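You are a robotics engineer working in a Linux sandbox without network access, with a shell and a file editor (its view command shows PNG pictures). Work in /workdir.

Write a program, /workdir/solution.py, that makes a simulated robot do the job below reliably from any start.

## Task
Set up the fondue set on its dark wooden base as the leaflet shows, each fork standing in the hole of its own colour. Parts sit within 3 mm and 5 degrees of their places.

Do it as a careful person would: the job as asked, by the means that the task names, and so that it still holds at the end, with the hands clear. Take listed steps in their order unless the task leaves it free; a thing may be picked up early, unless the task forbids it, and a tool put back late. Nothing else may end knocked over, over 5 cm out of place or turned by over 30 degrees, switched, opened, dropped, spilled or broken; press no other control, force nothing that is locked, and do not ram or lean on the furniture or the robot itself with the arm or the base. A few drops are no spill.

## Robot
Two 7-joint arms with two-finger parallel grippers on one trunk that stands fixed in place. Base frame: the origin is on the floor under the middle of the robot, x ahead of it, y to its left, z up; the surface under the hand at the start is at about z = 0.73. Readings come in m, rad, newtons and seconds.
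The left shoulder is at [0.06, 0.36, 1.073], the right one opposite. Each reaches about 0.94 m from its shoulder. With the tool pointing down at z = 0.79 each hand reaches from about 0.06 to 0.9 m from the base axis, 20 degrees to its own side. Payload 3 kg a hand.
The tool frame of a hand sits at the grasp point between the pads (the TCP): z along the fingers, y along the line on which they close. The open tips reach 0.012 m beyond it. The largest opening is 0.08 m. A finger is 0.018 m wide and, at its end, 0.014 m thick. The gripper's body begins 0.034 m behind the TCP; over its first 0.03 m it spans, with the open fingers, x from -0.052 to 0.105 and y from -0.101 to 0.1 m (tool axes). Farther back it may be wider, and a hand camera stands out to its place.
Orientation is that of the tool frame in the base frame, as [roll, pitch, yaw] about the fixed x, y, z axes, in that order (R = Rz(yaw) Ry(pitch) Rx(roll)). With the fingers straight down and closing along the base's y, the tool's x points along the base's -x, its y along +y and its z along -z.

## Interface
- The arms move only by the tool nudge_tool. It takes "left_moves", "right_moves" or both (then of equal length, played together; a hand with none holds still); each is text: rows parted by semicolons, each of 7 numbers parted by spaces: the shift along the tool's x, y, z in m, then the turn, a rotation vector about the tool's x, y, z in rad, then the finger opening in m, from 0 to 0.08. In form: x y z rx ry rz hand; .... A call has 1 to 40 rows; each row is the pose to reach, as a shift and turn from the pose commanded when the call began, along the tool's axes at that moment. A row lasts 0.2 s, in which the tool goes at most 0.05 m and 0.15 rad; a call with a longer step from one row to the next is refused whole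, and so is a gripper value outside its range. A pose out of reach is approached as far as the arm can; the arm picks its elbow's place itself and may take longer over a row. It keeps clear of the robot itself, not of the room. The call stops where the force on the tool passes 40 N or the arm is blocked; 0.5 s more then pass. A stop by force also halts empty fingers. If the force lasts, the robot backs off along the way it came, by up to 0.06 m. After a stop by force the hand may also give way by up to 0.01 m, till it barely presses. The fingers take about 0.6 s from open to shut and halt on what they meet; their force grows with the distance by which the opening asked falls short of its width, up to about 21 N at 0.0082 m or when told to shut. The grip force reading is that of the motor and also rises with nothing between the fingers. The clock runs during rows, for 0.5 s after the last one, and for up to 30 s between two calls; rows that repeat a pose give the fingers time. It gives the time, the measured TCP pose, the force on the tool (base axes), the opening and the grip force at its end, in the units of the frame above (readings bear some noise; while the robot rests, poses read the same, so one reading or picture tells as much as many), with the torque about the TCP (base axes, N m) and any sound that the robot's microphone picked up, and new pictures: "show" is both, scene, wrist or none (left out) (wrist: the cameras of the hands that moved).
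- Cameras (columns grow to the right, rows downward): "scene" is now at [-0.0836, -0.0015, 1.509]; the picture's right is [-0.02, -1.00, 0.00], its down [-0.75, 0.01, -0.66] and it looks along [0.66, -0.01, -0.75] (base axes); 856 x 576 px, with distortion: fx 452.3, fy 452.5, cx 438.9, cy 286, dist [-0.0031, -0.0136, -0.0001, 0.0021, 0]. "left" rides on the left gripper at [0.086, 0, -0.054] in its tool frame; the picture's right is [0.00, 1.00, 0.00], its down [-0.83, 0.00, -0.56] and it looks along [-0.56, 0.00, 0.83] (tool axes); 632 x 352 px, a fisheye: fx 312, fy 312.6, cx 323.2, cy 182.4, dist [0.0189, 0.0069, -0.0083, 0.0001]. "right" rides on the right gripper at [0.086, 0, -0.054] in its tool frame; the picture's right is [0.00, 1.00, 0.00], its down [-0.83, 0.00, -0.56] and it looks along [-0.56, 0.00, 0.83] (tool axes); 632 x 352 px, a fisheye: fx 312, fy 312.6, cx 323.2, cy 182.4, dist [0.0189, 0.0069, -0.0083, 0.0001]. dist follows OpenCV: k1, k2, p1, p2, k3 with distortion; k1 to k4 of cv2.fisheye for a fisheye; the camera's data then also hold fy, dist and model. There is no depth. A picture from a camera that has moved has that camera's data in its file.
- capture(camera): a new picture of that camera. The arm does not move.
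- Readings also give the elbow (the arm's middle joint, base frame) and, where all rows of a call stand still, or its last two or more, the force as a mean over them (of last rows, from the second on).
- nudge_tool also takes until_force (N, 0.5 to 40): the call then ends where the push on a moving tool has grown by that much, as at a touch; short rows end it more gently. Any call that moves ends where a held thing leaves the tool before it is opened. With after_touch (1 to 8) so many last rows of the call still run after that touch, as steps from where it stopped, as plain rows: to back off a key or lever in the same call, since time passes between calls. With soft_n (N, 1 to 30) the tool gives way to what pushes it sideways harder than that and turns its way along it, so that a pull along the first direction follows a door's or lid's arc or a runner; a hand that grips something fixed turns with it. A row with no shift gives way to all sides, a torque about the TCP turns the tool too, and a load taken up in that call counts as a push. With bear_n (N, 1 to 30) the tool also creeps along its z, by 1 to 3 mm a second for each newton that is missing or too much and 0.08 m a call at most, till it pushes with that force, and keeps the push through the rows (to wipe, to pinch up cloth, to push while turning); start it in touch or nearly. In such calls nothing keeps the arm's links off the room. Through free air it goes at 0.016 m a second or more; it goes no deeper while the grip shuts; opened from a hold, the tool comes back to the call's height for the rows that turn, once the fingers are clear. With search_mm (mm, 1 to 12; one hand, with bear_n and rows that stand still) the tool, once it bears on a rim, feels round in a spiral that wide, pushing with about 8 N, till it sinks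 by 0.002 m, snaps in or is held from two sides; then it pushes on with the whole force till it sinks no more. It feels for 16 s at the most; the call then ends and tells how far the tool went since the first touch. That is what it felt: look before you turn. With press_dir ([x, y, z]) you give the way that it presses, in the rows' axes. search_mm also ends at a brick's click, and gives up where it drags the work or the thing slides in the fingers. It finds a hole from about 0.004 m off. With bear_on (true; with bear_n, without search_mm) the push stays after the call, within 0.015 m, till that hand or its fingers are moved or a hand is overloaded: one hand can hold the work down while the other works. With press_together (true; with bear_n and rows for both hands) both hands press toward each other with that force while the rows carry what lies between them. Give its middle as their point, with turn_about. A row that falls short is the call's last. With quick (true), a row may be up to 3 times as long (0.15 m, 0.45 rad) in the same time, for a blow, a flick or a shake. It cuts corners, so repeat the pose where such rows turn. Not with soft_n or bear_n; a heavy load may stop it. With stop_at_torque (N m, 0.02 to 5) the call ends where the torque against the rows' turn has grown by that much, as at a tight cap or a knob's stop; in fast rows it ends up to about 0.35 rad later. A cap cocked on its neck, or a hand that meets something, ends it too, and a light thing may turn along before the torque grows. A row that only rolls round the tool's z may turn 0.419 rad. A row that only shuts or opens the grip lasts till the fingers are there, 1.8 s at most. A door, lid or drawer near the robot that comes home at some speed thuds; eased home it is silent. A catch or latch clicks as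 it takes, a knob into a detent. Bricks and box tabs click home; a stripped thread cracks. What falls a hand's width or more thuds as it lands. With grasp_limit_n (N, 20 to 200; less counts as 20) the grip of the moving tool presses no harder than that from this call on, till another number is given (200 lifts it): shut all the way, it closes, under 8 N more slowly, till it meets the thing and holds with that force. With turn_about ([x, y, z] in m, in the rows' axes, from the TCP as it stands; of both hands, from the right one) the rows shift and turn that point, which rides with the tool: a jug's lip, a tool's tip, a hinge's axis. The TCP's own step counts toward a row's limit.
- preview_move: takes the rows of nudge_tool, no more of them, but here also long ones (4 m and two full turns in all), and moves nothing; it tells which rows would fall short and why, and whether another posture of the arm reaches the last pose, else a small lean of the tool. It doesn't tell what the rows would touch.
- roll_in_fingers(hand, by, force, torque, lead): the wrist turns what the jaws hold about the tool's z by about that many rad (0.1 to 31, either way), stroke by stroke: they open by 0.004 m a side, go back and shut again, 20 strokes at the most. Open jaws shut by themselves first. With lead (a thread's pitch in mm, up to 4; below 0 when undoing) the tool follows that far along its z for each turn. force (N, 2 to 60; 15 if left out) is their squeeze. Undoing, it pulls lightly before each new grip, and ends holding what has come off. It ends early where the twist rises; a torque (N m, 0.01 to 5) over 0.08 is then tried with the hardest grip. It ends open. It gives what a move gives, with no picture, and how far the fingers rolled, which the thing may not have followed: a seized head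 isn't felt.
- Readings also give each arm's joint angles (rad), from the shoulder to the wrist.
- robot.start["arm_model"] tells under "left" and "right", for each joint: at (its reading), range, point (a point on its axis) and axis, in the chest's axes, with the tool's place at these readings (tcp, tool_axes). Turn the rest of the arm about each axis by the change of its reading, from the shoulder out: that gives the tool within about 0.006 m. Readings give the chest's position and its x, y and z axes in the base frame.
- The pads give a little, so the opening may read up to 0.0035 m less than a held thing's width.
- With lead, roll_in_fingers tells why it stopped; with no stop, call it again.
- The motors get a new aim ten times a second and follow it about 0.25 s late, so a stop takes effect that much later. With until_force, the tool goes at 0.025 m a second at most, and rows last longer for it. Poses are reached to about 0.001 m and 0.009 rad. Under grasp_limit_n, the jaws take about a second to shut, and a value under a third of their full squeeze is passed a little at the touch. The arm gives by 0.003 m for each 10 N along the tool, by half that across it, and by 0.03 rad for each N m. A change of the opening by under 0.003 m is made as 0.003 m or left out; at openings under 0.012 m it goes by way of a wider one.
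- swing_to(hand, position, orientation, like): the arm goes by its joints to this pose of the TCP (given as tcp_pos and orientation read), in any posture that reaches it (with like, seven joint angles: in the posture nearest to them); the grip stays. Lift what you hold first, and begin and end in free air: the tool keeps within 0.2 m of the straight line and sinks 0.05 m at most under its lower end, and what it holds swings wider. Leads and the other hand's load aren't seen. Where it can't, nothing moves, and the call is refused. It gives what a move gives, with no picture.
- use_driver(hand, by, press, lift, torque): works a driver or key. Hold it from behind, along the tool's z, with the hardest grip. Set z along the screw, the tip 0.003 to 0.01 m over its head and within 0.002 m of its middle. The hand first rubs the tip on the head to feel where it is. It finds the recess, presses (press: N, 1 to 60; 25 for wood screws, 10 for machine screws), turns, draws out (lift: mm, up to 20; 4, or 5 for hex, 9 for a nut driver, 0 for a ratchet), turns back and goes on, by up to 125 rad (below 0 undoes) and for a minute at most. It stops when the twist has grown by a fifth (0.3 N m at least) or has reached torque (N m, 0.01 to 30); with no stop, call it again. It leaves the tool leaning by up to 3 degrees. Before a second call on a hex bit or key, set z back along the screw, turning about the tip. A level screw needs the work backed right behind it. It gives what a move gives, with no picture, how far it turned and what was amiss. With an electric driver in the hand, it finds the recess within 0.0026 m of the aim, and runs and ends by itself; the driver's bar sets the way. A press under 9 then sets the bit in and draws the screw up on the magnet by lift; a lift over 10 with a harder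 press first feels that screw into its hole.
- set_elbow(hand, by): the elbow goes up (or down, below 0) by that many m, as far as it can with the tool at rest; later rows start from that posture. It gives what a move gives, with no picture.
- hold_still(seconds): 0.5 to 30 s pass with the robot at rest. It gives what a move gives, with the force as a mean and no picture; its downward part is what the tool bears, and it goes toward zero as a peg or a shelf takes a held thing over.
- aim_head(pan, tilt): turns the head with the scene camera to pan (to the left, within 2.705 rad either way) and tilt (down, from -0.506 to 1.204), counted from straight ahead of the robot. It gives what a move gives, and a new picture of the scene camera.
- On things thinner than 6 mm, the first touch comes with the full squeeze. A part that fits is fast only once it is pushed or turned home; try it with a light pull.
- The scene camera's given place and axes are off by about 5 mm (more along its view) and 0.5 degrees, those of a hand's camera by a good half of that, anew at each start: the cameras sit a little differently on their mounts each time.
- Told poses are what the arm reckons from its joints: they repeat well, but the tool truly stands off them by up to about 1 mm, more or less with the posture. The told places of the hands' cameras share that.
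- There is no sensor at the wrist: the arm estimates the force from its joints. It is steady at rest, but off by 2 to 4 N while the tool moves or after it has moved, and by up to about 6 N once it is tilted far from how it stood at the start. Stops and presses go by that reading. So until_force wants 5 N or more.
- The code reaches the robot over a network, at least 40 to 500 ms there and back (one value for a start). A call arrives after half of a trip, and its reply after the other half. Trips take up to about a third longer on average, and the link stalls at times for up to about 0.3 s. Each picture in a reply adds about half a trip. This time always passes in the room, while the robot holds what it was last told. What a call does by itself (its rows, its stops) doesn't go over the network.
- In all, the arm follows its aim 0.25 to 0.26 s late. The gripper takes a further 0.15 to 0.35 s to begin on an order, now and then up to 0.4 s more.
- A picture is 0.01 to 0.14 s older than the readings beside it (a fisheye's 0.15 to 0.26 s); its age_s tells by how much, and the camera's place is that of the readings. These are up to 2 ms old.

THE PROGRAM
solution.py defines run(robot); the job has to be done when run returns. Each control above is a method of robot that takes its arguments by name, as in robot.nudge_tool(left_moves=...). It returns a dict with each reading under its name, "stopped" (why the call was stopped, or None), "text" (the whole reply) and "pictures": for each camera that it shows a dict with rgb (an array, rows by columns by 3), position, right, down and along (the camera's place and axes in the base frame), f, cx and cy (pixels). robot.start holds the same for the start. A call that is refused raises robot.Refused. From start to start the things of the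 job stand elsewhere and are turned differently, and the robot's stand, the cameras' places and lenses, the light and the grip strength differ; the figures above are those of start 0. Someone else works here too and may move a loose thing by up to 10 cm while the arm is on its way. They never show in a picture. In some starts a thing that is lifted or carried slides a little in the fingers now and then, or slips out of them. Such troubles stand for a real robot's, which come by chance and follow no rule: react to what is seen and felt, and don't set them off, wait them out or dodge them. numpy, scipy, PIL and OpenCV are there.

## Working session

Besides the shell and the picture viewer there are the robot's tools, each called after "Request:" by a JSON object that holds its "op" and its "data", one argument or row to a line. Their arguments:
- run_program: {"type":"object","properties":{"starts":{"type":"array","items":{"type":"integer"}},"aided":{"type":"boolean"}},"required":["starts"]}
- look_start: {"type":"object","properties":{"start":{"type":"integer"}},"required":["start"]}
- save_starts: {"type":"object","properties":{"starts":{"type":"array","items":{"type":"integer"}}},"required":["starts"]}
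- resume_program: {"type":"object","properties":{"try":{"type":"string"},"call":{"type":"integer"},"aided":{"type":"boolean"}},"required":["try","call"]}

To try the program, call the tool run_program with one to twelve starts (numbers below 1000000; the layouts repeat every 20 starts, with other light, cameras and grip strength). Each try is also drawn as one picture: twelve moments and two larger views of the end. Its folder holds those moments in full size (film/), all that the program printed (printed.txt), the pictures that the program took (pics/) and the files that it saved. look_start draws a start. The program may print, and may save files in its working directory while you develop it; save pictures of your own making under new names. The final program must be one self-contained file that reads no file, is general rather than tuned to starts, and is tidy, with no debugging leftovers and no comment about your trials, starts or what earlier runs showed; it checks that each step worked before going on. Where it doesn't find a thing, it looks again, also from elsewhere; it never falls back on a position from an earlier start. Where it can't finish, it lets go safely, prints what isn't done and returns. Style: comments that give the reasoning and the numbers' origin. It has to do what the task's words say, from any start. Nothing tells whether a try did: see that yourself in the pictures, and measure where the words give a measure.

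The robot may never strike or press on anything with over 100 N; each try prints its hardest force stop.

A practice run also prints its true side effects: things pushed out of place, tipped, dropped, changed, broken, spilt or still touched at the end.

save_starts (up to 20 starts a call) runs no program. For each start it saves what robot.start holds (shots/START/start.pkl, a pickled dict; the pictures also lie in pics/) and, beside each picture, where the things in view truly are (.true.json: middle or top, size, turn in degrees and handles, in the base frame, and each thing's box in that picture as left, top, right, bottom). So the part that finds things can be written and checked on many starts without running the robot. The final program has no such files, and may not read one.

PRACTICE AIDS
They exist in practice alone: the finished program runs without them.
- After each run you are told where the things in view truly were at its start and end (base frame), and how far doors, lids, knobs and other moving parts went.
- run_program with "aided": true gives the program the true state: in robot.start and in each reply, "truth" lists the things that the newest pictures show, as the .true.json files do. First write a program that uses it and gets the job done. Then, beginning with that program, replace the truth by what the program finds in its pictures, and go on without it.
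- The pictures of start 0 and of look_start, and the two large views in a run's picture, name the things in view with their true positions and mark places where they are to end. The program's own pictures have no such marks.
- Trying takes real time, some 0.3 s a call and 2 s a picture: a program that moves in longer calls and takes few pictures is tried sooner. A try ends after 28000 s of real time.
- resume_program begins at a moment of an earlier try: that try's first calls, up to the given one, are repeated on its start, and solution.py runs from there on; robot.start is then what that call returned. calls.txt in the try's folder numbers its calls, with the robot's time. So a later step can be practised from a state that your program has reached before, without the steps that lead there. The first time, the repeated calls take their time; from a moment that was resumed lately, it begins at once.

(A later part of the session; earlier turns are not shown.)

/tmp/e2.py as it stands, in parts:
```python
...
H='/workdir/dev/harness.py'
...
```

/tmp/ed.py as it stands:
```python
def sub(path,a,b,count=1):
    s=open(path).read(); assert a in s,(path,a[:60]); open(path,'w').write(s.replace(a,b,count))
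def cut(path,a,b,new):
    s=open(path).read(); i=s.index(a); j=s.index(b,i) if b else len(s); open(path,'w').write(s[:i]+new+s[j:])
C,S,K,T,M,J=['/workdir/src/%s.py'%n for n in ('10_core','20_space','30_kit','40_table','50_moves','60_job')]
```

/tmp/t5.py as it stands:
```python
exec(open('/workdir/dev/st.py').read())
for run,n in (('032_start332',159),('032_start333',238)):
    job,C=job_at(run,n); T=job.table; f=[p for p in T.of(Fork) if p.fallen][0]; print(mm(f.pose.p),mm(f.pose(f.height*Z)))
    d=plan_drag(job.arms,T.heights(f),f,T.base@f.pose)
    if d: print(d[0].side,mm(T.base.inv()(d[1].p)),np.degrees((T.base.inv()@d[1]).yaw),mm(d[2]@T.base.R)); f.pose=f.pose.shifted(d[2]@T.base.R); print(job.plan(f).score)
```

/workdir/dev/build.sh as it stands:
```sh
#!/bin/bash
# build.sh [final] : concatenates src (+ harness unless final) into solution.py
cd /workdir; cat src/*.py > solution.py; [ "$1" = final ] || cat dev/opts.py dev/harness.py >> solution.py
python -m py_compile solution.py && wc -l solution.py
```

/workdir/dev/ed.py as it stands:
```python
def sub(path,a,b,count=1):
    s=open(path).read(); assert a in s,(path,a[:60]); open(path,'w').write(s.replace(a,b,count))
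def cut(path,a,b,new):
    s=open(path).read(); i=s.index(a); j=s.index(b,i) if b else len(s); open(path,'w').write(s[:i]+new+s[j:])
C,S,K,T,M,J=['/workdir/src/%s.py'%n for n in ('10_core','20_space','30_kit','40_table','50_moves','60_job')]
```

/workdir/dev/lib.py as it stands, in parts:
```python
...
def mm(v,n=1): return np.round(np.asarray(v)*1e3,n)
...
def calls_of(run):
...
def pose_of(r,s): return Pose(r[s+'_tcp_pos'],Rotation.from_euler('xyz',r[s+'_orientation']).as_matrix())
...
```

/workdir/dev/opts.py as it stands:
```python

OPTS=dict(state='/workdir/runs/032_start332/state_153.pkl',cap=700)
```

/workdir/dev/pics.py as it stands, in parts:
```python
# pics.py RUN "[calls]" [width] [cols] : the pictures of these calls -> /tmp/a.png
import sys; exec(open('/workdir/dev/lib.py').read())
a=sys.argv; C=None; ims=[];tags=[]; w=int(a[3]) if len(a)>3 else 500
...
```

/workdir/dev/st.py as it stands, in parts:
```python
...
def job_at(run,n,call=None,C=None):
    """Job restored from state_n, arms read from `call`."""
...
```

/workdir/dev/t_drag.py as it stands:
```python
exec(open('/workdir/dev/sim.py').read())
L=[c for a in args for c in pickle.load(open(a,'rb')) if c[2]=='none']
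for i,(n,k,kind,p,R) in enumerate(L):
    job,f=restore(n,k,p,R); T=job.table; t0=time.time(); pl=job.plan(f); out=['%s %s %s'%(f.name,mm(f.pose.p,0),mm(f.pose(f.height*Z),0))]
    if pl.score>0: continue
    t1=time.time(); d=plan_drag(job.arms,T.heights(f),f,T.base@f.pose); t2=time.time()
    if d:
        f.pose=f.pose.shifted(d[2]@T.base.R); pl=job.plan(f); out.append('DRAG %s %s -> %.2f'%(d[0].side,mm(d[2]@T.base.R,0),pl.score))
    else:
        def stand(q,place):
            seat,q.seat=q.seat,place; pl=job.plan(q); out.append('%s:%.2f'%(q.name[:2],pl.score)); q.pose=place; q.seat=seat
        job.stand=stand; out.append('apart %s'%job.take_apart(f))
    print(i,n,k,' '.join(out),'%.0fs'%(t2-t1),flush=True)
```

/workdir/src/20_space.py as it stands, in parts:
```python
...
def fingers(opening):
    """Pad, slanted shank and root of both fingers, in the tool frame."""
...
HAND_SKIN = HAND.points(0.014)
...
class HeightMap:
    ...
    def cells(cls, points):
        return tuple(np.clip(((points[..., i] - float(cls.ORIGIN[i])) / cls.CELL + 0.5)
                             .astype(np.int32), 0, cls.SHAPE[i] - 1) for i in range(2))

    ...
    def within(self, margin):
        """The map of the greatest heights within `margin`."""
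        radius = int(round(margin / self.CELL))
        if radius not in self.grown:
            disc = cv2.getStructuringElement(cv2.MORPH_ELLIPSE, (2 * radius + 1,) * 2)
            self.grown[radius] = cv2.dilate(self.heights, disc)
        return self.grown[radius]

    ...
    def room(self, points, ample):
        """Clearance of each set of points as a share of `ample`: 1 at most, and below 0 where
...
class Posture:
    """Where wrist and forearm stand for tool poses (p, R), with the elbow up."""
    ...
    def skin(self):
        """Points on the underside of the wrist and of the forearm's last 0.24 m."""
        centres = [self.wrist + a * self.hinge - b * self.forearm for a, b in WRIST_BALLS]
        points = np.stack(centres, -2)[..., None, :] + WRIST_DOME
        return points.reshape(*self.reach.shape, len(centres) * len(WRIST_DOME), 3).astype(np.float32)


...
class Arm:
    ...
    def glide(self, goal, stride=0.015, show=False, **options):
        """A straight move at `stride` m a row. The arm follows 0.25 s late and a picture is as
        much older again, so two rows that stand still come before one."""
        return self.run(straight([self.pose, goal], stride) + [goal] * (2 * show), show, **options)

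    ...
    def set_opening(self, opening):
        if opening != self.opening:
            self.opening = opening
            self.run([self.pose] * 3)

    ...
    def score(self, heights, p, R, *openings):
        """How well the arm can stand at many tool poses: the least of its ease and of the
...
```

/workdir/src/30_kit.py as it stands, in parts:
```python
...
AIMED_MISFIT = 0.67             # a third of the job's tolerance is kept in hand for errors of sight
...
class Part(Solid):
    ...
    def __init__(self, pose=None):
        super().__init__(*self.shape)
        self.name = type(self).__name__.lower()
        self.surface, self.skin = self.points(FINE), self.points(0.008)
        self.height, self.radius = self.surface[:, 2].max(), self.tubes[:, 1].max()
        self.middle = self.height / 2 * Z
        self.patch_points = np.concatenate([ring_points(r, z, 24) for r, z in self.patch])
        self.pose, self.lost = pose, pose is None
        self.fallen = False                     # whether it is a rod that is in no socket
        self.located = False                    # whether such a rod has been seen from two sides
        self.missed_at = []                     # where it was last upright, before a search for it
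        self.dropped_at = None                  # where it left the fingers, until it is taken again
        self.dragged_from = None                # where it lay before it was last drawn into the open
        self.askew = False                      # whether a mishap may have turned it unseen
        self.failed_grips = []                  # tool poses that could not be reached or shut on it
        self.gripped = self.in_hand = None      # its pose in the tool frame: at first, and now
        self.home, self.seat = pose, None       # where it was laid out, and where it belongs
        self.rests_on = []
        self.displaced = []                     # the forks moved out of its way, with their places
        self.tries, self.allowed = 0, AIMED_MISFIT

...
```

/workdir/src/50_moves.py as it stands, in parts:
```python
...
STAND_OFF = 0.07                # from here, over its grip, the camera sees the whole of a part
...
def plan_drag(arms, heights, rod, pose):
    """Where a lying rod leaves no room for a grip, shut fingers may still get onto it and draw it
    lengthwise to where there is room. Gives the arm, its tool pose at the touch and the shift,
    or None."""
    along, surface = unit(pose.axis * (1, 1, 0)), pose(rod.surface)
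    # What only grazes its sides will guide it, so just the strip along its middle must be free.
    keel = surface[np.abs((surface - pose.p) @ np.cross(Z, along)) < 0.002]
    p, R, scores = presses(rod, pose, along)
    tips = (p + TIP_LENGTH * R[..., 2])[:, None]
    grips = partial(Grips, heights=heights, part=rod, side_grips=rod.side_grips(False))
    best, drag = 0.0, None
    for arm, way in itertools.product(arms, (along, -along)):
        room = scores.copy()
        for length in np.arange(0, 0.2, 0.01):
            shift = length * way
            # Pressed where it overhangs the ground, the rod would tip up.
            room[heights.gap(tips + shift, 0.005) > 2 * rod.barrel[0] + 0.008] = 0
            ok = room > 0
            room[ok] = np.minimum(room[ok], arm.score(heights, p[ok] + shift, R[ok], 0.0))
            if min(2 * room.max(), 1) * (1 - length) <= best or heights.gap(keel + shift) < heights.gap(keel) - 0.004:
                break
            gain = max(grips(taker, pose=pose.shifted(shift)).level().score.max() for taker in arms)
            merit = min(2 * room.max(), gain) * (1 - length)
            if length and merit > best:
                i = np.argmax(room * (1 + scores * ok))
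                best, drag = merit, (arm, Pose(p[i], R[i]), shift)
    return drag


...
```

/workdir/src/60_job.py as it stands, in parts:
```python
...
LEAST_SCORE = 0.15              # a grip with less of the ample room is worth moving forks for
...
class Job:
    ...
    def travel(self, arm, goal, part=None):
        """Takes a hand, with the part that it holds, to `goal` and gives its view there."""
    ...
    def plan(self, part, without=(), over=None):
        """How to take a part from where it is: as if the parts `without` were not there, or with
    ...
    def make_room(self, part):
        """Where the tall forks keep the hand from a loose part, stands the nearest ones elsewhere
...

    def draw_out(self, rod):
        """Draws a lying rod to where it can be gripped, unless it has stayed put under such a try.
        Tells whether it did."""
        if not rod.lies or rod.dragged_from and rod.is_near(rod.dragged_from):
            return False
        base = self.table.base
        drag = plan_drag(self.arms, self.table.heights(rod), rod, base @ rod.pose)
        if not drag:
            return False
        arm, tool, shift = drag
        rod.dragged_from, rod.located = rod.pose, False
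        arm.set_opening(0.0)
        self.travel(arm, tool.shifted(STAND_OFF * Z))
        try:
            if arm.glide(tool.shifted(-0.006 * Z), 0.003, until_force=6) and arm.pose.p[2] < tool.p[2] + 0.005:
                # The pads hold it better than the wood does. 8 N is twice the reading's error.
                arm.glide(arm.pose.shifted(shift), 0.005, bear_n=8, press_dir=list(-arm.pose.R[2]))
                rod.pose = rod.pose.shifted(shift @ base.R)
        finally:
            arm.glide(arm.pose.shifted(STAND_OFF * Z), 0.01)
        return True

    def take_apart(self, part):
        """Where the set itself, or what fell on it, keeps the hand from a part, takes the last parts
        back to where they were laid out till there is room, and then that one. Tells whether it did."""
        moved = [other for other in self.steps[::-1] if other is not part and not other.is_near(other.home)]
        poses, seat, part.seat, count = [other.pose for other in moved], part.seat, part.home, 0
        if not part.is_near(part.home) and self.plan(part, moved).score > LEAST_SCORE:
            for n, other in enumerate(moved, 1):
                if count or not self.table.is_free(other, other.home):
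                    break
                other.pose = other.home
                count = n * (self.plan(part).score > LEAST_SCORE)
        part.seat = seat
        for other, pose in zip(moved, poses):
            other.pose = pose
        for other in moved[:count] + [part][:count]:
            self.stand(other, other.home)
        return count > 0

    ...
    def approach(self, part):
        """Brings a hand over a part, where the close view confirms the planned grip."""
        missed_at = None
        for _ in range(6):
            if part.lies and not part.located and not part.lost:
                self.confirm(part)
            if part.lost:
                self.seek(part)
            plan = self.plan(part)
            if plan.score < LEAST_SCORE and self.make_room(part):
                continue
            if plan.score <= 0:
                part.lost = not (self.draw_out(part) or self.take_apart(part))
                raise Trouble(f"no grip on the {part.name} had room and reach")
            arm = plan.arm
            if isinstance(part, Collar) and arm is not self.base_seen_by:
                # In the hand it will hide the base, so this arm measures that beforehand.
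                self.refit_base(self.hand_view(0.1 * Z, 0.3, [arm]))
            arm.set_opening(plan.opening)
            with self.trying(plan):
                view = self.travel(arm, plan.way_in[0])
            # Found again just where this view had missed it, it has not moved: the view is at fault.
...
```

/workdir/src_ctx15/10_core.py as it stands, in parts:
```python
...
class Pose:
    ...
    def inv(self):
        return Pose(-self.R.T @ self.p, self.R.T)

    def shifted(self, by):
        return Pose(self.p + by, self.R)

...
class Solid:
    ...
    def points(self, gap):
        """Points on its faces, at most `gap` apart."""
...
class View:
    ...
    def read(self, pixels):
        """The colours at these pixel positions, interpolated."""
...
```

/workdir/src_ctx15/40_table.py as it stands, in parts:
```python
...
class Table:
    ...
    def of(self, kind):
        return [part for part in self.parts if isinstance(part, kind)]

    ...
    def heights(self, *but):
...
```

```bash
cd /workdir; cat dev/brief.sh; sed -n 1,75p runs/033_start332/log.txt | cut -c1-230
```

```text
#!/bin/bash
# brief.sh RUN FROM TO: decisions only
awk -v a=$2 -v b=$3 '/^   #[0-9]+/{n=substr($1,2)+0} n>=a && n<=b {if ($0 ~ /^   #/) {if ($0 ~ /TOUCH|reach/) print} else print "#" n, $0}' /workdir/runs/$1/log.txt | grep -v "fit.* base sup\|REVIEW\|^#[0-9]* *$" | sed "s/'until_force': /uf/; s/'show': 'wrist'/pic/; s/  */ /g; s/ d \[[^]]*\]//; s/ best .* marks/ marks/; s/ merit [-0-9.]*//; s/ clock:.*//; s/vs truth//; s/fork //" | cut -c1-${4:-150}
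CARRY fork
SEEK fork
   #1 t573 R rows 11 {'show': 'wrist'} -> p [ 461.  -242.6  938.3] F [0.3 0.8 0.9] w 18.0 e24/-1 
   find fork True 3s
      fit[0] fork sup 0.72 view 1.00 p [494.6 -67.9 742.9] d [ 0. -0. -0.] tilt 88.6 yaw -7.0 FOUND marks 1.00/32 | vs truth [ 0.8 -0.1  0.3] tilt 90.0 yaw -7.0
CONFIRM fork
   #2 t580 R rows 10 {'show': 'wrist'} -> p [ 551.7 -219.4  848.4] F [-1.  -0.1 -0.3] w 18.0 e50/-3 
      fit[1] fork sup 0.73 view 0.90 p [493.7 -67.8 744. ] d [-5.1  2.9 -2.5] tilt 89.2 yaw -5.6 loose marks 0.68/32 | vs truth [ 2.3 -0.3  0.3] tilt 90.0 yaw -7.0
   #3 t584 R rows 10 {'show': 'wrist'} -> p [ 475.7 -163.8  897.5] F [-0.2  1.  -0.1] w 18.0 e5/0 
      fit[2] fork sup 0.74 view 1.00 p [494.1 -67.8 743.8] d [ 0. -0. -0.] tilt 89.1 yaw -7.0 LOCATE True first 0.64 dihedral 57 marks 0.53/32 | vs truth [ 0.2 -0.1  0.3] tilt 90.0 yaw -7.0
   plan fork left score -1.00 merit -9.00 lean 89 grip [  0.   0. 175.] target [-127.    0.   10.]
   plan fork left score -1.00 merit -9.00 lean 89 grip [  0.   0. 175.] target [-127.    0.   10.]
   plan fork left score -1.00 merit -9.00 lean 89 grip [  0.   0. 175.] target [-127.    0.   10.]
   plan fork left score -1.00 merit -9.00 lean 89 grip [  0.   0. 175.] target [-127.    0.   10.]
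DRAW_OUT fork
   #4 t616 L rows 3 {} -> p [ 416.7  618.1 1120.8] F [ 1.1 -0.5 -0.9] w 0.0 e47/-3 
   #5 t621 R rows 21 {} -> p [ 420.8 -621.  1119.7] F [0.  3.8 0.6] w 18.0 e6/0 
   #6 t629 L rows 35 {'show': 'wrist'} -> p [ 488.  -105.   836.6] F [0.3 0.  0.1] w 0.0 e19/0 
   #7 t635 L rows 26 {'until_force': 6} -> p [ 486.9 -106.1  766.6] F [1.3 2.  1.6] w 0.0 TOUCH e30/0 
   #8 t639 L rows 20 {'bear_n': 8} -> p [496.6 -22.6 764. ] F [1.9 0.  0.5] w 9.0 TOUCH e30/0 clock: 639.4 | left_tcp_pos: [0.4966, -0.0226, 0.764] | left_orientation: [-2.595, 0.054, 2.584] | left_contact_force: [1.9, 0.0, 0.5] |
   #9 t642 L rows 8 {} -> p [496.8 -23.  833.8] F [1.3 0.5 0.2] w 0.0 e21/0 
fork: stopped in row 18 (left hand): the force on the tool passed its limit at 40 N (the readings are from after the stop); the commanded pose is now the measured one
CHECK_BOARD 
   #10 t649 L rows 31 {} -> p [ 421.5  621.8 1117.2] F [ 1.1 -0.7 -2.1] w 0.0 e56/-4 
   #11 swing_to {'hand': 'left', 'position': [0.4215, 0.6218, 1.1172], 'orientation': [-3.129, -0.002, -2.545], 'like': [-0.6, -0.4, 0.0, 2.3, 0.0, 1.0, 0.0]}
   #12 capture {'camera': 'scene'}
REVIEW 
   #13 t658 R rows 22 {'show': 'wrist'} -> p [ 644.4 -198.1 1039.8] F [-0.4  0.5 -0.2] w 18.0 e20/-1 
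      fit[3] base sup 0.86 view 0.48 p [677.1 -50.6 738.6] d [-0.1  0.4 -0.4] tilt 0.1 yaw 89.8 
      fit[4] fork sup 1.00 view 0.73 p [ 724.9 -178.1  748.7] d [-1.8 -0.4 -0.1] tilt 0.4 yaw 89.8 marks 0.99/38 | vs truth [-1.5 -0.7 -0.3] tilt 0.0 yaw 90.0
CARRY fork
CONFIRM fork
   #14 t663 R rows 18 {'show': 'wrist'} -> p [ 550.7 -219.   849.7] F [ 0.2  0.2 -0.5] w 18.0 e84/-11 
      fit[5] fork sup 0.44 view 1.00 p [499.  -58.4 749. ] d [ 1.8 11.1  2.8] tilt 91.3 yaw -16.4 loose marks 0.58/32 NOSHOW | vs truth [ -3.2 -32.5   2.7] tilt 90.0 yaw 166.0
   find fork True 6s
      fit[6] fork sup 0.67 view 0.90 p [496.  -16.8 741. ] d [-0. -0. -0.] tilt 88.2 yaw -11.0 FOUND marks 0.69/32 | vs truth [2.4 7.  0. ] tilt 90.0 yaw 166.0
   #15 t673 R rows 9 {'show': 'wrist'} -> p [ 487.9 -114.6  895.8] F [ 0.6  1.6 -0.5] w 18.0 e26/-1 
      fit[7] fork sup 0.76 view 1.00 p [499.3 -24.4 743.7] d [ 0. -0. -0.] tilt 89.8 yaw -13.9 LOCATE True first 0.67 dihedral 48 marks 0.74/32 | vs truth [ 0.9  0.5 -0. ] tilt 90.0 yaw 166.0
   plan fork left score -1.00 merit -9.00 lean 90 grip [  0.   0. 175.] target [-127.   -0.   10.]
   plan fork left score -1.00 merit -9.00 lean 90 grip [  0.   0. 175.] target [-127.   -0.   10.]
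   plan fork left score -1.00 merit -9.00 lean 90 grip [  0.   0. 175.] target [-127.   -0.   10.]
   plan fork left score -1.00 merit -9.00 lean 90 grip [  0.   0. 175.] target [-127.   -0.   10.]
DRAW_OUT fork
   #16 t709 R rows 23 {} -> p [ 422.2 -620.6 1121.1] F [-1.2  1.8  0.2] w 18.0 e10/0 
   #17 t717 L rows 34 {'show': 'wrist'} -> p [480.8 -91.1 835.3] F [1.  1.4 0.9] w 0.0 e84/-12 
   #18 t723 L rows 26 {'until_force': 6} -> p [482.3 -91.3 765. ] F [0.5 0.3 0.6] w 0.0 TOUCH e92/-14 
   #19 t727 L rows 18 {'bear_n': 8} -> p [502.4  -6.6 764.6] F [-1.4 -7.2  8. ] w 0.0 e94/-13 
   #20 t730 L rows 8 {} -> p [502.9  -3.2 831.6] F [ 1.4 -0.3 -0.6] w 0.0 e81/-10 
fork: no grip on the fork had room and reach
CHECK_BOARD 
   #21 t737 L rows 31 {} -> p [ 422.6  619.3 1120.4] F [ 2.2 -2.  -0.9] w 0.0 e1/0 
   #22 capture {'camera': 'scene'}
REVIEW 
   #23 t744 R rows 22 {'show': 'wrist'} -> p [ 644.2 -197.7 1039. ] F [ 0.8  0.4 -1.6] w 18.0 e29/-1 
      fit[8] base sup 0.90 view 0.47 p [677.4 -50.3 738.6] d [0.3 0.3 0. ] tilt 0.1 yaw 89.8 
      fit[9] fork sup 0.97 view 0.73 p [ 725.8 -177.7  748.7] d [-1.2 -0.2 -0. ] tilt 0.3 yaw 89.7 marks 1.00/38 | vs truth [-0.9 -0.4 -0.3] tilt 0.0 yaw 90.0
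CARRY fork
CONFIRM fork
   #24 t750 R rows 20 {'show': 'wrist'} -> p [384.7  52.7 908.4] F [-1.2  0.3 -1.6] w 18.0 e51/-4 
      fit[10] fork sup 0.30 view 1.00 p [521.5  62.5 743.9] d [ 0.4 -0.8  0. ] tilt 90.2 yaw -15.2 loose marks 0.72/32 NOSHOW | vs truth [13.2 39.9 -0.4] tilt 90.0 yaw 166.0
   find fork True 3s
      fit[11] fork sup 0.73 view 1.00 p [505.5  18.3 743.4] d [-0. -0. -0.] tilt 59.1 yaw -58.6 FOUND marks 0.74/32 | vs truth [-47.7  44.8  49.2] tilt 90.0 yaw 166.0
   #25 t757 R rows 15 {'show': 'wrist'} -> p [461.  -55.  918.8] F [-0.2 -0.4  0. ] w 18.0 e95/-14 
      fit[12] fork sup 0.67 view 1.00 p [508.1  23.1 742.9] d [-0.  0.  0.] tilt 89.3 yaw -28.4 LOCATE True first 0.60 dihedral 43 marks 0.52/32 | vs truth [0.1 0.4 0.1] tilt 90.0 yaw 166.0
   plan fork left score 0.67 merit -0.91 lean 14 LAY o60 grip [-3. 10. 28.] target [380. -18.   5.]
   #26 t765 L rows 3 {} -> p [ 422.7  619.6 1120.1] F [ 0.6 -0.8 -1.5] w 60.1 e1/0 
   #27 t771 R rows 25 {} -> p [ 419.8 -620.6 1118.3] F [ 0.  -1.2 -1.6] w 18.0 e203/-61 
   #28 swing_to {'hand': 'right', 'position': [0.4198, -0.6206, 1.1183], 'orientation': [3.135, 0.0, 2.541], 'like': [-0.6, -0.4, 0.0, 2.3, 0.0, 1.0, 0.0]}
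   #29 t783 L rows 32 {'show': 'wrist'} -> p [499.2  -4.  822.5] F [ 0.6  0.  -0.6] w 60.1 e85/-12 
      fit[13] fork sup 0.71 view 1.00 p [508.5  24.2 741.9] d [ 0.3  1.1 -1.1] tilt 89.3 yaw -28.3 loose marks 0.53/32 | vs truth [ 0.6  1.5 -0.9] tilt 90.0 yaw 166.0
   plan fork left score 0.34 merit -1.26 lean 14 LAY o60 grip [-3. 10. 28.] target [380. -18.   5.]
   GRASP fork left score 0.34 merit -1.26 lean 14 LAY o60 grip [-3. 10. 28.] target [380. -18.   5.]
   #30 t791 L rows 20 {'until_force': 8} -> p [500.6  -3.6 753.8] F [0.9 1.3 0.3] w 60.1 TOUCH e92/-14 
   #31 t792 L rows 1 {} -> p [500.4  -2.4 754.7] F [0.3 0.7 0.1] w 60.1 e92/-13 
   #32 t794 L rows 3 {} -> p [503.   -4.6 763. ] F [-0.7  1.3 16.6] w 0.0 e91/-13 
```

```bash
cd /workdir; cat dev/pics.py | head -12; python dev/pics.py 033_start332 "[6,15,17,25]" 632 2; python - <<'E'
exec(open('/workdir/dev/lib.py').read())
C=calls_of('033_start332')
for i in (7,8,19):
    print(C[i][2]['text'][:900].replace('\n',' | ')); print(C[i][1].get('press_dir'))
E
```

```text
# pics.py RUN "[calls]" [width] [cols] : the pictures of these calls -> /tmp/a.png
import sys; exec(open('/workdir/dev/lib.py').read())
a=sys.argv; C=None; ims=[];tags=[]; w=int(a[3]) if len(a)>3 else 500
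for run,calls in zip(a[1].split(','),eval(a[2]) if ',' in a[1] else [eval(a[2])]):
  C=calls_of(run)
  for c in calls:
    while not C[c][2]['pictures']: c+=1
    k,p=list(C[c][2]['pictures'].items())[0]; im=Image.fromarray(p['rgb']); im=im.rotate(180) if k!='scene' else im
    ims.append(im.resize((w,w*im.height//im.width),Image.LANCZOS)); tags.append('%s #%d'%(run[-3:],c))
sheet(ims,int(a[4]) if len(a)>4 else 3,tags=tags)
clock: 635.0 | left_tcp_pos: [0.4869, -0.1061, 0.7666] | left_orientation: [-2.597, 0.054, 2.581] | left_contact_force: [1.3, 2.0, 1.6] | left_torque: [0.01, 0.04, 0.07] | left_gripper_width: 0.0 | left_grasp_force: 15.5 | left_joint angles: [0.595, 0.733, 0.18, 1.89, 0.86, 0.55, -0.604] | left_elbow: [0.2769, 0.1948, 1.254] | right_tcp_pos: [0.4204, -0.6205, 1.12] | right_orientation: [3.14, 0.003, 2.545] | right_contact_force: [-1.1, 1.4, -1.6] | right_torque: [-0.13, 0.04, -0.06] | right_gripper_width: 0.018 | right_grasp_force: 0.1 | right_joint angles: [-0.564, -0.349, -0.058, 2.313, -0.019, 1.173, -0.014] | right_elbow: [0.032, -0.3481, 1.398] | left joints allow a turn about the tool's z of: [4.189, -2.793] | chest position: [0.0, -0.0001, 1.0731] | chest axes: [[1.0, 0.0, 0.0], [0.0, 1.0, 0.0001], [0.0, -0.0001, 1.0]] | head pan, tilt: [0.007, 0.843] | stopped in row 26 (left hand): the force on the tool changed by as mu
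None
clock: 639.4 | left_tcp_pos: [0.4966, -0.0226, 0.764] | left_orientation: [-2.595, 0.054, 2.584] | left_contact_force: [1.9, 0.0, 0.5] | left_torque: [-0.02, 0.09, -0.12] | left_gripper_width: 0.009 | left_grasp_force: 2.3 | left_joint angles: [0.461, 0.654, 0.187, 2.04, 0.897, 0.562, -0.761] | left_elbow: [0.283, 0.232, 1.2749] | right_tcp_pos: [0.4206, -0.6203, 1.1201] | right_orientation: [3.14, 0.003, 2.545] | right_contact_force: [0.1, 0.7, -1.2] | right_torque: [0.07, 0.2, 0.11] | right_gripper_width: 0.018 | right_grasp_force: 0.1 | right_joint angles: [-0.564, -0.349, -0.058, 2.313, -0.019, 1.173, -0.014] | right_elbow: [0.032, -0.3481, 1.398] | left joints allow a turn about the tool's z of: [4.189, -2.967] | chest position: [0.0, -0.0001, 1.0731] | chest axes: [[1.0, 0.0, 0.0], [0.0, 1.0, 0.0001], [0.0, -0.0001, 1.0]] | head pan, tilt: [0.007, 0.843] | stops so far: 1, the hardest at 40 N | stopped in row 18 (left hand):
[np.float64(0.053973759826109524), np.float64(0.5173145523585925), np.float64(0.8540916152077965)]
clock: 727.4 | left_tcp_pos: [0.5024, -0.0066, 0.7646] | left_orientation: [-2.841, -0.084, 2.585] | left_contact_force: [-1.4, -7.2, 8.0] | left_torque: [0.21, -0.21, 0.03] | left_gripper_width: 0.0 | left_grasp_force: 0.1 | left_joint angles: [0.143, 0.71, 0.483, 2.044, -0.017, 0.538, 0.007] | left_elbow: [0.313, 0.2849, 1.265] | right_tcp_pos: [0.4217, -0.6204, 1.1211] | right_orientation: [-3.14, -0.003, 2.546] | right_contact_force: [1.3, 1.1, 0.0] | right_torque: [-0.25, 0.4, -0.01] | right_gripper_width: 0.018 | right_grasp_force: 0.1 | right_joint angles: [-0.73, -0.344, 0.096, 2.302, 0.033, 1.183, -0.056] | right_elbow: [0.0439, -0.335, 1.398] | left joints allow a turn about the tool's z of: [4.363, -2.618] | chest position: [-0.0001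, -0.0002, 1.0731] | chest axes: [[1.0, 0.0, 0.0001], [0.0, 1.0, 0.0002], [-0.0001, -0.0002, 1.0]] | head pan, tilt: [0.007, 0.843] | stops so far: 1, the hardest at 40 N
[np.float64(-0.08888255169172032), np.float64(0.2977672731153493), np.float64(0.9504917375054966)]
```

View /tmp/a.png

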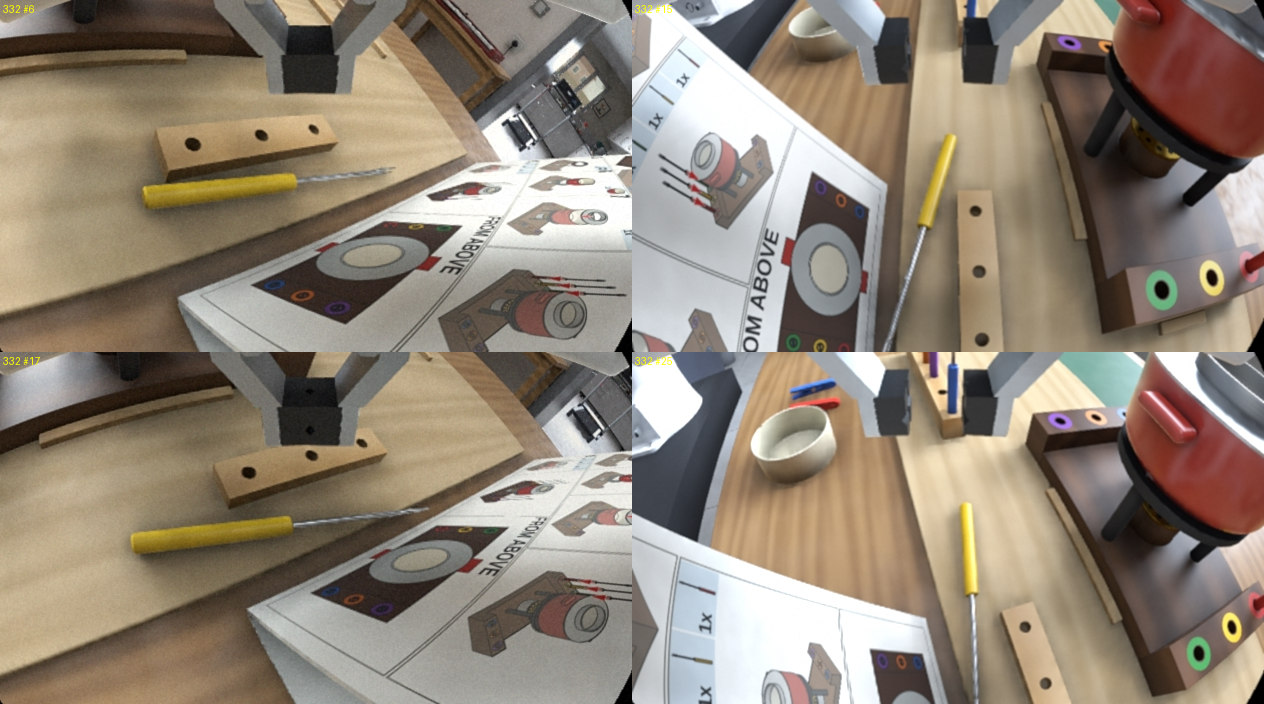

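```bash
cd /workdir; cat > /tmp/e1.py <<'E'
exec(open('/workdir/dev/ed.py').read())
cut(J,'    def draw_out(','    def take_apart(','''    def draw_out(self, rod):
        """Draws a lying rod toward where it can be gripped; tells whether it did. The rod slides
        under the fingers about as easily as on the wood, so it may follow only half of the way."""
        base = self.table.base
        drag = rod.lies and rod.drags < 4 and plan_drag(
            self.arms, self.table.heights(rod), rod, base @ rod.pose)
        if not drag:
            return False
        arm, tool, shift = drag
        rod.drags, rod.located = rod.drags + 1, False
        arm.set_opening(0.0)
        self.travel(arm, tool.shifted(STAND_OFF * Z))
        try:
            if arm.glide(tool.shifted(-0.006 * Z), 0.003, until_force=6) and arm.pose.p[2] < tool.p[2] + 0.005:
                arm.glide(arm.pose.shifted(-0.002 * Z))         # which the arm's give makes 7 N
                arm.glide(arm.pose.shifted(shift), 0.005, until_force=15)
                rod.pose = rod.pose.shifted(0.5 * (arm.pose.p - tool.p) * (1, 1, 0) @ base.R)
        finally:
            arm.glide(arm.pose.shifted(STAND_OFF * Z), 0.01)
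        return True

''')
sub(J,'''            if plan.score < LEAST_SCORE and self.make_room(part):
                continue
            if plan.score <= 0:
                part.lost = not (self.draw_out(part) or self.take_apart(part))
''','''            if plan.score < LEAST_SCORE and self.make_room(part) or plan.score <= 0 and self.draw_out(part):
                continue
            if plan.score <= 0:
                part.lost = not self.take_apart(part)
''')
sub(K,"        self.dragged_from = None                # where it lay before it was last drawn into the open\n","")
sub(K,"self.tries, self.allowed = 0, AIMED_MISFIT","self.tries, self.drags, self.allowed = 0, 0, AIMED_MISFIT")
sub(M,'''            room[ok] = np.minimum(room[ok], arm.score(heights, p[ok] + shift, R[ok], 0.0))
''','''            # The hand needs room to sink by 4 mm, should the fingers run off the rod.
            room[ok] = np.minimum.reduce([room[ok], arm.score(heights, p[ok] + shift, R[ok], 0.0),
                                          arm.score(heights, p[ok] + shift - 0.004 * Z, R[ok])])
''')
sub(M,'''                i = np.argmax(room * (1 + scores * ok))
''','''                # From the barrel's rear end they have the furthest to go before that.
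                i = np.argmax(np.where(room > room.max() / 2, room + scores / 2 - 8 * p @ way, -np.inf))
''')
E
python /tmp/e1.py; (timeout 570 python dev/t_drag.py dev/fall_fork_1.pkl | grep -v "apart True" > /tmp/d1.txt 2>&1 ; python /tmp/t5.py >> /tmp/d1.txt 2>&1) & timeout 570 python dev/t_drag.py dev/fall_leg_12.pkl > /tmp/d2.txt 2>&1; wait; cat /tmp/d1.txt /tmp/d2.txt; dev/build.sh
```

```text
0 1 8 fork [ 51. 286.   9.] [-46. 118.   1.] DRAG left [-15. -26.   0.] -> 0.33 3s
2 16 8 fork [-95.  61.  31.] [ -97. -132.   18.] apart False 0s
8 3 10 fork [  4. 210.   7.] [-186.  171.    3.] DRAG left [49. 10.  0.] -> 0.58 8s
13 5 8 fork [-31. 226.   6.] [-222.  189.    4.] DRAG right [-187.  -36.    0.] -> 1.00 15s
[-16.6 183.7   4.7] [-209.6  202.8    6.8]
left [-32.3 187.2  22.7] -71.40669434118637 [89.6 -8.9  0. ]
0.33000001311302185
[ 310.8 -249.6   -3.7] [ 128.3 -315.6   -3.8]
0 9 3 leg [-75.  67.  27.] [-95. -18.  27.] DRAG right [10. 39.  0.] -> 0.79 3s
1 14 4 leg [-2. 62. 27.] [71. 14. 27.] DRAG left [-50.  33.   0.] -> 0.67 5s
2 18 3 leg [-253. -295.   -2.] [-183. -347.   -2.] apart False 0s
3 14 2 leg [-39. 205.  12.] [ 42. 234.   2.] DRAG left [19.  7.  0.] -> 0.33 3s
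4 16 3 leg [-94.  95.   7.] [-7. 92.  7.] DRAG left [-80.   3.   0.] -> 0.20 9s
5 16 2 leg [106. -33.  27.] [ 47. -96.  27.] apart False 1s
6 6 2 leg [ 239. -366.   -2.] [ 161. -405.   -2.] apart False 0s
7 15 3 leg [-76.  59.  27.] [-103.  -23.   27.] DRAG left [ 6. 19.  0.] -> 0.33 4s
8 16 2 leg [54. 13. 27.] [ 15. -64.  27.] DRAG left [ 9. 18.  0.] -> 0.20 3s
9 8 4 leg [-3. 59. 27.] [54. -7. 27.] DRAG right [-26.  30.   0.] -> 0.86 2s
2751 solution.py
```

```bash
cd /workdir; cat > /tmp/t7.py <<'E'
exec(open('/workdir/dev/st.py').read())
job,C0=job_at('032_start332',159); T=job.table; f=[p for p in T.of(Fork) if p.fallen][0]; H=T.heights(f); C=calls_of('033_start332'); a=job.arms[0]
for i in (7,8):
    P=pose_of(C[i][2],'left'); 
    for name,S in (('hand',P(HAND_SKIN)),('fing',P(fingers(0).points(.003))),('wrist',Posture(a,P.p,P.R).skin())):
        for m in (0,.005,.01):
            g=S[:,2]-H.within(m)[H.cells(S)]; k=g.argmin(); print(i,name,m,mm(g[k]),mm(T.base.inv()(S[k]),0),end=' | ')
        print()
print(C[8][2]['text'][880:])
E
python /tmp/t7.py
```

```text
7 hand 0 2.3 [ 46. 152.   2.] | 7 hand 0.005 2.3 [ 46. 152.   2.] | 7 hand 0.01 2.3 [ 46. 152.   2.] | 
7 fing 0 9.9 [-46. 193.  10.] | 7 fing 0.005 -0.2 [-56. 178.  11.] | 7 fing 0.01 -0.5 [-52. 183.  11.] | 
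7 wrist 0 184.4 [ 24. 203. 184.] | 7 wrist 0.005 184.4 [ 24. 203. 184.] | 7 wrist 0.01 155.6 [-12. 268. 244.] | 
8 hand 0 -0.5 [130. 143.  -0.] | 8 hand 0.005 -0.5 [130. 143.  -0.] | 8 hand 0.01 -0.5 [130. 143.  -0.] | 
8 fing 0 7.3 [ 37. 184.   7.] | 8 fing 0.005 7.3 [ 37. 184.   7.] | 8 fing 0.01 7.3 [ 37. 184.   7.] | 
8 wrist 0 180.9 [109. 212. 181.] | 8 wrist 0.005 180.9 [109. 212. 181.] | 8 wrist 0.01 180.9 [109. 212. 181.] | 
 row 18 (left hand): the force on the tool passed its limit at 40 N (the readings are from after the stop); the commanded pose is now the measured one
```

```bash
cd /workdir; printf "\nOPTS=dict(state='/workdir/runs/032_start332/state_153.pkl',cap=700,upto=10)\n" > dev/opts.py; dev/build.sh
```

```text
2751 solution.py
```

Request:
{"op": "resume_program", "data": {
  "try": "032_start332",
  "call": 153,
  "aided": true
}}

```text
start 332: the program ran to its end; ended at 1080 s after 95 calls; force stops 0; side effects: none; picture: runs/034_start332/film.png
truly, at the start (base frame, m): burner cup middle [0.466, 0.21, 0.757], turned 140.0 degrees; burner crown middle [0.45, 0.106, 0.748], turned -153.0 degrees; stand leg middle [0.515, -0.1, 0.786], turned 90.0 degrees; stand leg middle [0.515, -0.145, 0.786], turned 90.0 degrees; stand leg middle [0.515, -0.19, 0.786], turned 90.0 degrees; pot ring middle [0.695, -0.38, 0.751], turned 90.0 degrees; cheese pot middle [0.669, 0.327, 0.779], turned -20.0 degrees; splash collar middle [0.537, -0.3, 0.751], turned 90.0 degrees; fondue fork middle [0.525, 0.303, 0.836], turned 90.0 degrees; fondue fork middle [0.525, 0.177, 0.836], turned 90.0 degrees; fondue fork middle [0.525, 0.345, 0.836], turned 90.0 degrees; fondue fork middle [0.525, 0.135, 0.836], turned 90.0 degrees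; fondue fork middle [0.525, 0.261, 0.836], turned 90.0 degrees; fondue fork middle [0.525, 0.219, 0.836], turned 90.0 degrees; peg middle [0.355, 0.305, 0.738], turned -175.0 degrees; peg middle [0.36, 0.25, 0.738], turned 174.0 degrees
truly, at the end (base frame, m): burner cup middle [0.677, -0.05, 0.767], turned 102.0 degrees; burner crown middle [0.677, -0.05, 0.79], turned -151.0 degrees; stand leg middle [0.707, 0.001, 0.794], turned 142.0 degrees; stand leg middle [0.707, -0.101, 0.794], turned 91.0 degrees; stand leg middle [0.618, -0.05, 0.794], turned 90.0 degrees; pot ring middle [0.677, -0.051, 0.833], turned -150.0 degrees; cheese pot middle [0.678, -0.05, 0.871], turned -90.0 degrees; splash collar middle [0.679, -0.051, 0.915], turned 112.0 degrees; fondue fork middle [0.727, -0.177, 0.846], turned 90.0 degrees; fondue fork middle [0.678, -0.177, 0.846], turned -88.0 degrees; fondue fork middle [0.525, 0.345, 0.836], turned 90.0 degrees; fondue fork middle [0.525, 0.135, 0.836], turned 90.0 degrees; fondue fork middle [0.525, 0.261, 0.836], turned 90.0 degrees; fondue fork middle [0.525, 0.219, 0.836], turned 90.0 degrees; teal t-shirt middle [0.418, 0.628, 0.752], its own corners (two of the hem, then the upper outer ends) [[0.376, 0.648, 0.731], [0.411, 0.614, 0.752], [0.334, 0.695, 0.733], [0.386, 0.554, 0.731]], the middle of its top edge [0.518, 0.706, 0.734], 24% lying open
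 TROUBLES #43 the fingers closed on 0.0 mm, not on the fork, #60 SLIP misfits cu0.2 cr0.2 le0.2 le0.1 le0.2 ri0.2 po0.6 co0.5 fo0.3 fo0.1 fo177.6 fo70.9 fo79.9 fo58.9 []
```

```bash
cd /workdir; dev/brief.sh 034_start332 3 60 170 | grep -v "score -1.00" | head -50
```

```text
#3 fit[2] sup 0.73 view 1.00 p [493.7 -68.1 744.1] tilt 88.7 yaw -6.3 LOCATE True first 0.64 dihedral 58 marks 0.61/32 |  [ 1. -0.5 1.3] tilt 90.0 yaw -7.0
#3 DRAW_OUT fork
 #7 t634 L rows 26 {uf6} -> p [493.9 -81.3 765.5] F [2.1 0.9 0.3] w 0.0 TOUCH e38/-1 
#10 CONFIRM fork
#11 fit[3] sup 0.65 view 1.00 p [495.5 -66.5 744.8] tilt 89.8 yaw -3.4 loose marks 0.71/32 |  [1.7 0.7 1.1] tilt 90.0 yaw -4.0
#12 fit[4] sup 0.64 view 1.00 p [495.5 -66.2 746. ] tilt 91.7 yaw -4.0 LOCATE True first 0.80 dihedral 50 marks 0.52/32 |  [ 0.8 1.1 -1. ] tilt 90.0 yaw -4.0
#12 DRAW_OUT fork
 #14 t690 L rows 26 {uf6} -> p [492.6 -78.5 765. ] F [ 0.8 -0.4 1.2] w 0.0 TOUCH e57/-4 
#17 CONFIRM fork
#18 fit[5] sup 0.71 view 1.00 p [494.2 -67.4 744.4] tilt 89.9 yaw 0.7 loose marks 0.56/32 |  [2.4 0.6 0.5] tilt 90.0 yaw -1.0
#19 fit[6] sup 0.57 view 0.88 p [494.4 -68. 744.2] tilt 90.6 yaw 1.1 LOCATE True first 0.73 dihedral 51 marks 0.71/32 |  [ 3.3 -0. -0.7] tilt 90.0 yaw -1.0
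#19 DRAW_OUT fork
 #21 t741 L rows 26 {uf6} -> p [493.8 -80.5 764.8] F [ 1. -0.9 1.1] w 0.0 TOUCH e76/-8 
#24 CONFIRM fork
#25 fit[7] sup 0.33 view 0.86 p [504.2 -41.2 745.4] tilt 90.0 yaw -2.0 loose marks 0.87/31 NOSHOW |  [17.9 26.9 0.3] tilt 90.0 yaw -180.0
#25 find True 4s
#25 fit[8] sup 0.89 view 1.00 p [480.7 -67.9 744.3] tilt 90.6 yaw 1.1 FOUND marks 0.95/32 |  [-0.5 0.1 -1.8] tilt 90.0 yaw -180.0
#26 fit[9] sup 0.72 view 0.92 p [482. -67.8 741.7] tilt 90.0 yaw 0.6 LOCATE True first 0.85 dihedral 49 marks 0.81/32 |  [ 0.1 0.2 -3.4] tilt 90.0 yaw -180.0
#26 DRAW_OUT fork
 #28 t801 L rows 26 {uf6} -> p [481. -80.4 764.8] F [-0.5 -1.2 2.3] w 0.0 TOUCH e100/-14 
#31 CONFIRM fork
#33 fit[10] sup 0.73 view 0.96 p [482.6 -62.4 738.8] tilt 86.9 yaw 6.1 loose marks 0.54/32 |  [-0.9 5.3 0.1] tilt 90.0 yaw -174.0
#34 fit[11] sup 0.71 view 1.00 p [483.7 -67.7 742.8] tilt 88.5 yaw 5.9 LOCATE True first 0.81 dihedral 29 marks 0.80/32 |  [-0.2 -0.1 1.3] tilt 90.0 yaw -174.0
#34 plan right score 0.25 lean 15 LAY o18 grip [ 2. 8. 188.] target [-400. 62. 5.]
#35 fit[12] sup 0.54 view 0.30 p [484.3 -67.6 742.8] tilt 88.5 yaw 5.9 loose marks 0.62/28 NOSHOW |  [ 0.5 -0.1 1.2] tilt 90.0 yaw -174.0
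#35 SEEK fork
#36 find True 3s
#36 fit[13] sup 0.75 view 1.00 p [484.3 -68.7 743.3] tilt 89.2 yaw 6.1 FOUND marks 1.00/32 |  [ 0.6 -1.2 0.6] tilt 90.0 yaw -174.0
#36 CONFIRM fork
#37 fit[14] sup 0.72 view 0.73 p [484. -68.2 742.8] tilt 88.7 yaw 6.9 loose marks 0.85/21 |  [ 1.7 -0.4 1.1] tilt 90.0 yaw -174.0
#38 fit[15] sup 0.67 view 1.00 p [483.9 -67.9 742.7] tilt 89.1 yaw 6.6 LOCATE True first 0.69 dihedral 54 marks 0.64/32 |  [ 1. -0.3 0.3] tilt 90.0 yaw -174.0
#38 plan right score 0.40 lean 24 LAY o60 grip [ -1. 11. 168.] target [-300. -118. -4.]
#40 GRASP right score 0.40 lean 24 LAY o60 grip [ -1. 11. 168.] target [-300. -118. -4.]
 #41 t866 R rows 19 {uf8} -> p [ 501.4 -234.3 757.5] F [-1.1 2.7 -0.4] w 60.5 TOUCH e76/-9 
#45 fit[16] sup 0.66 view 1.00 p [456.8 -72. 741.9] tilt 88.3 yaw 17.3 loose marks 0.50/32 |  [-0.1 1.5 0.8] tilt 90.0 yaw -162.0
#45 fork: the fingers closed on 0.0 mm, not on the fork
#45 CHECK_BOARD 
#49 fit[18] sup 0.99 view 0.73 p [ 725.2 -178.5 748.9] tilt 0.4 yaw 89.7 marks 1.00/38 |  [-1.2 -1.2 -0.1] tilt 0.0 yaw 90.0
#49 CARRY fork
#49 CONFIRM fork
#50 fit[19] sup 0.85 view 0.99 p [456.1 -73.2 743.1] tilt 89.0 yaw 17.9 loose marks 0.69/31 |  [-0. 0.5 0.8] tilt 90.0 yaw -162.0
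#51 fit[20] sup 0.77 view 1.00 p [456.6 -74.2 743.8] tilt 88.4 yaw 18.1 LOCATE True first 0.85 dihedral 33 marks 0.97/32 |  [ 0.7 -0.4 2.5] tilt 90.0 yaw -162.0
#51 plan right score 0.33 lean 15 LAY o18 grip [ 1. 10. 188.] target [-300. -118. -4.]
#52 fit[21] sup 0.61 view 0.48 p [456.8 -72.3 744.1] tilt 88.4 yaw 18.0 loose marks 0.60/32 NOSHOW |  [0.8 1.5 2.7] tilt 90.0 yaw -162.0
#52 SEEK fork
#53 find True 3s
#53 fit[22] sup 0.78 view 1.00 p [457.7 -74.5 743.7] tilt 88.8 yaw 17.5 FOUND marks 1.00/32 |  [ 0.9 -1. 1.8] tilt 90.0 yaw -162.0
#53 CONFIRM fork
#54 fit[23] sup 0.79 view 0.99 p [456.3 -72.9 743. ] tilt 89.0 yaw 17.9 loose marks 0.71/31 |  [0.1 0.9 0.8] tilt 90.0 yaw -162.0
#55 fit[24] sup 0.71 view 1.00 p [456.4 -73.7 743.3] tilt 88.7 yaw 18.1 LOCATE True first 0.79 dihedral 33 marks 0.97/32 |  [0.5 0.1 1.4] tilt 90.0 yaw -162.0
```

```bash
cd /workdir; grep -E "^   #(7|8|9|14|15|16|21|22|23|28|29|30|31) " runs/034_start332/log.txt | cut -c1-150; python - <<'E'
exec(open('/workdir/dev/lib.py').read())
for run,cs in (('034_start332',(7,14,21,28)),('033_start332',(7,18))):
  C=calls_of(run)
  for i in cs:
    P=pose_of(C[i][2],'left'); c=np.array([[x,y,.012] for x in(-.009,.009) for y in(-.014,.014)]); print(i,mm(P(c)-[0,0,.739]).tolist())
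E
```

```text
   #7 t634 L rows 26 {'until_force': 6} -> p [493.9 -81.3 765.5] F [2.1 0.9 0.3] w 0.0 TOUCH e38/-1 
   #8 t635 L rows 1 {} -> p [493.9 -81.4 765.5] F [0.3 2.4 4.9] w 0.0 e38/-1 
   #9 t639 L rows 16 {'until_force': 15} -> p [503.2  -2.1 763.5] F [ 0.6 -1.3  1.2] w 0.0 e41/-2 
   #14 t690 L rows 26 {'until_force': 6} -> p [492.6 -78.5 765. ] F [ 0.8 -0.4  1.2] w 0.0 TOUCH e57/-4 
   #15 t692 L rows 1 {} -> p [492.7 -78.5 764.9] F [ 1.6 -0.2  4.5] w 0.0 e57/-4 
   #16 t695 L rows 14 {'until_force': 15} -> p [496.4  -9.1 763.3] F [-1.  -1.3  1. ] w 0.0 e61/-4 
   #21 t741 L rows 26 {'until_force': 6} -> p [493.8 -80.5 764.8] F [ 1.  -0.9  1.1] w 0.0 TOUCH e76/-8 
   #22 t742 L rows 1 {} -> p [493.3 -80.5 764.7] F [0.3 0.6 5.3] w 0.0 e76/-8 
   #23 t746 L rows 16 {'until_force': 15} -> p [491.1  -0.9 763.1] F [ 0.2 -0.7 -0.1] w 0.0 e83/-8 
   #28 t801 L rows 26 {'until_force': 6} -> p [481.  -80.4 764.8] F [-0.5 -1.2  2.3] w 0.0 TOUCH e100/-14 
   #29 t802 L rows 1 {} -> p [480.3 -80.2 765.2] F [-1.3 -0.2  7.1] w 0.0 e100/-15 
   #30 t806 L rows 12 {'until_force': 15} -> p [479.3 -20.3 763.3] F [-0.2 -1.9  0.2] w 0.0 e104/-15 
   #31 t808 L rows 7 {} -> p [478.9 -20.4 833.2] F [-0.1 -0.9  0.5] w 0.0 e89/-11 
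7 [[492.3, -100.3, 18.9], [505.9, -77.3, 10.4], [477.0, -90.8, 19.8], [490.6, -67.9, 11.3]]
14 [[491.1, -97.6, 18.6], [504.8, -74.7, 10.0], [475.8, -88.1, 19.2], [489.5, -65.3, 10.6]]
21 [[492.5, -99.7, 18.6], [506.4, -76.9, 10.0], [477.2, -90.3, 18.7], [491.1, -67.5, 10.2]]
28 [[479.6, -99.6, 18.7], [493.5, -76.9, 9.9], [464.3, -90.1, 18.9], [478.2, -67.4, 10.1]]
7 [[485.0, -126.4, 25.1], [498.4, -106.5, 10.6], [469.8, -116.8, 24.1], [483.2, -96.9, 9.6]]
18 [[480.3, -110.1, 18.0], [493.9, -87.1, 9.6], [465.1, -100.5, 19.6], [478.7, -77.5, 11.2]]
```

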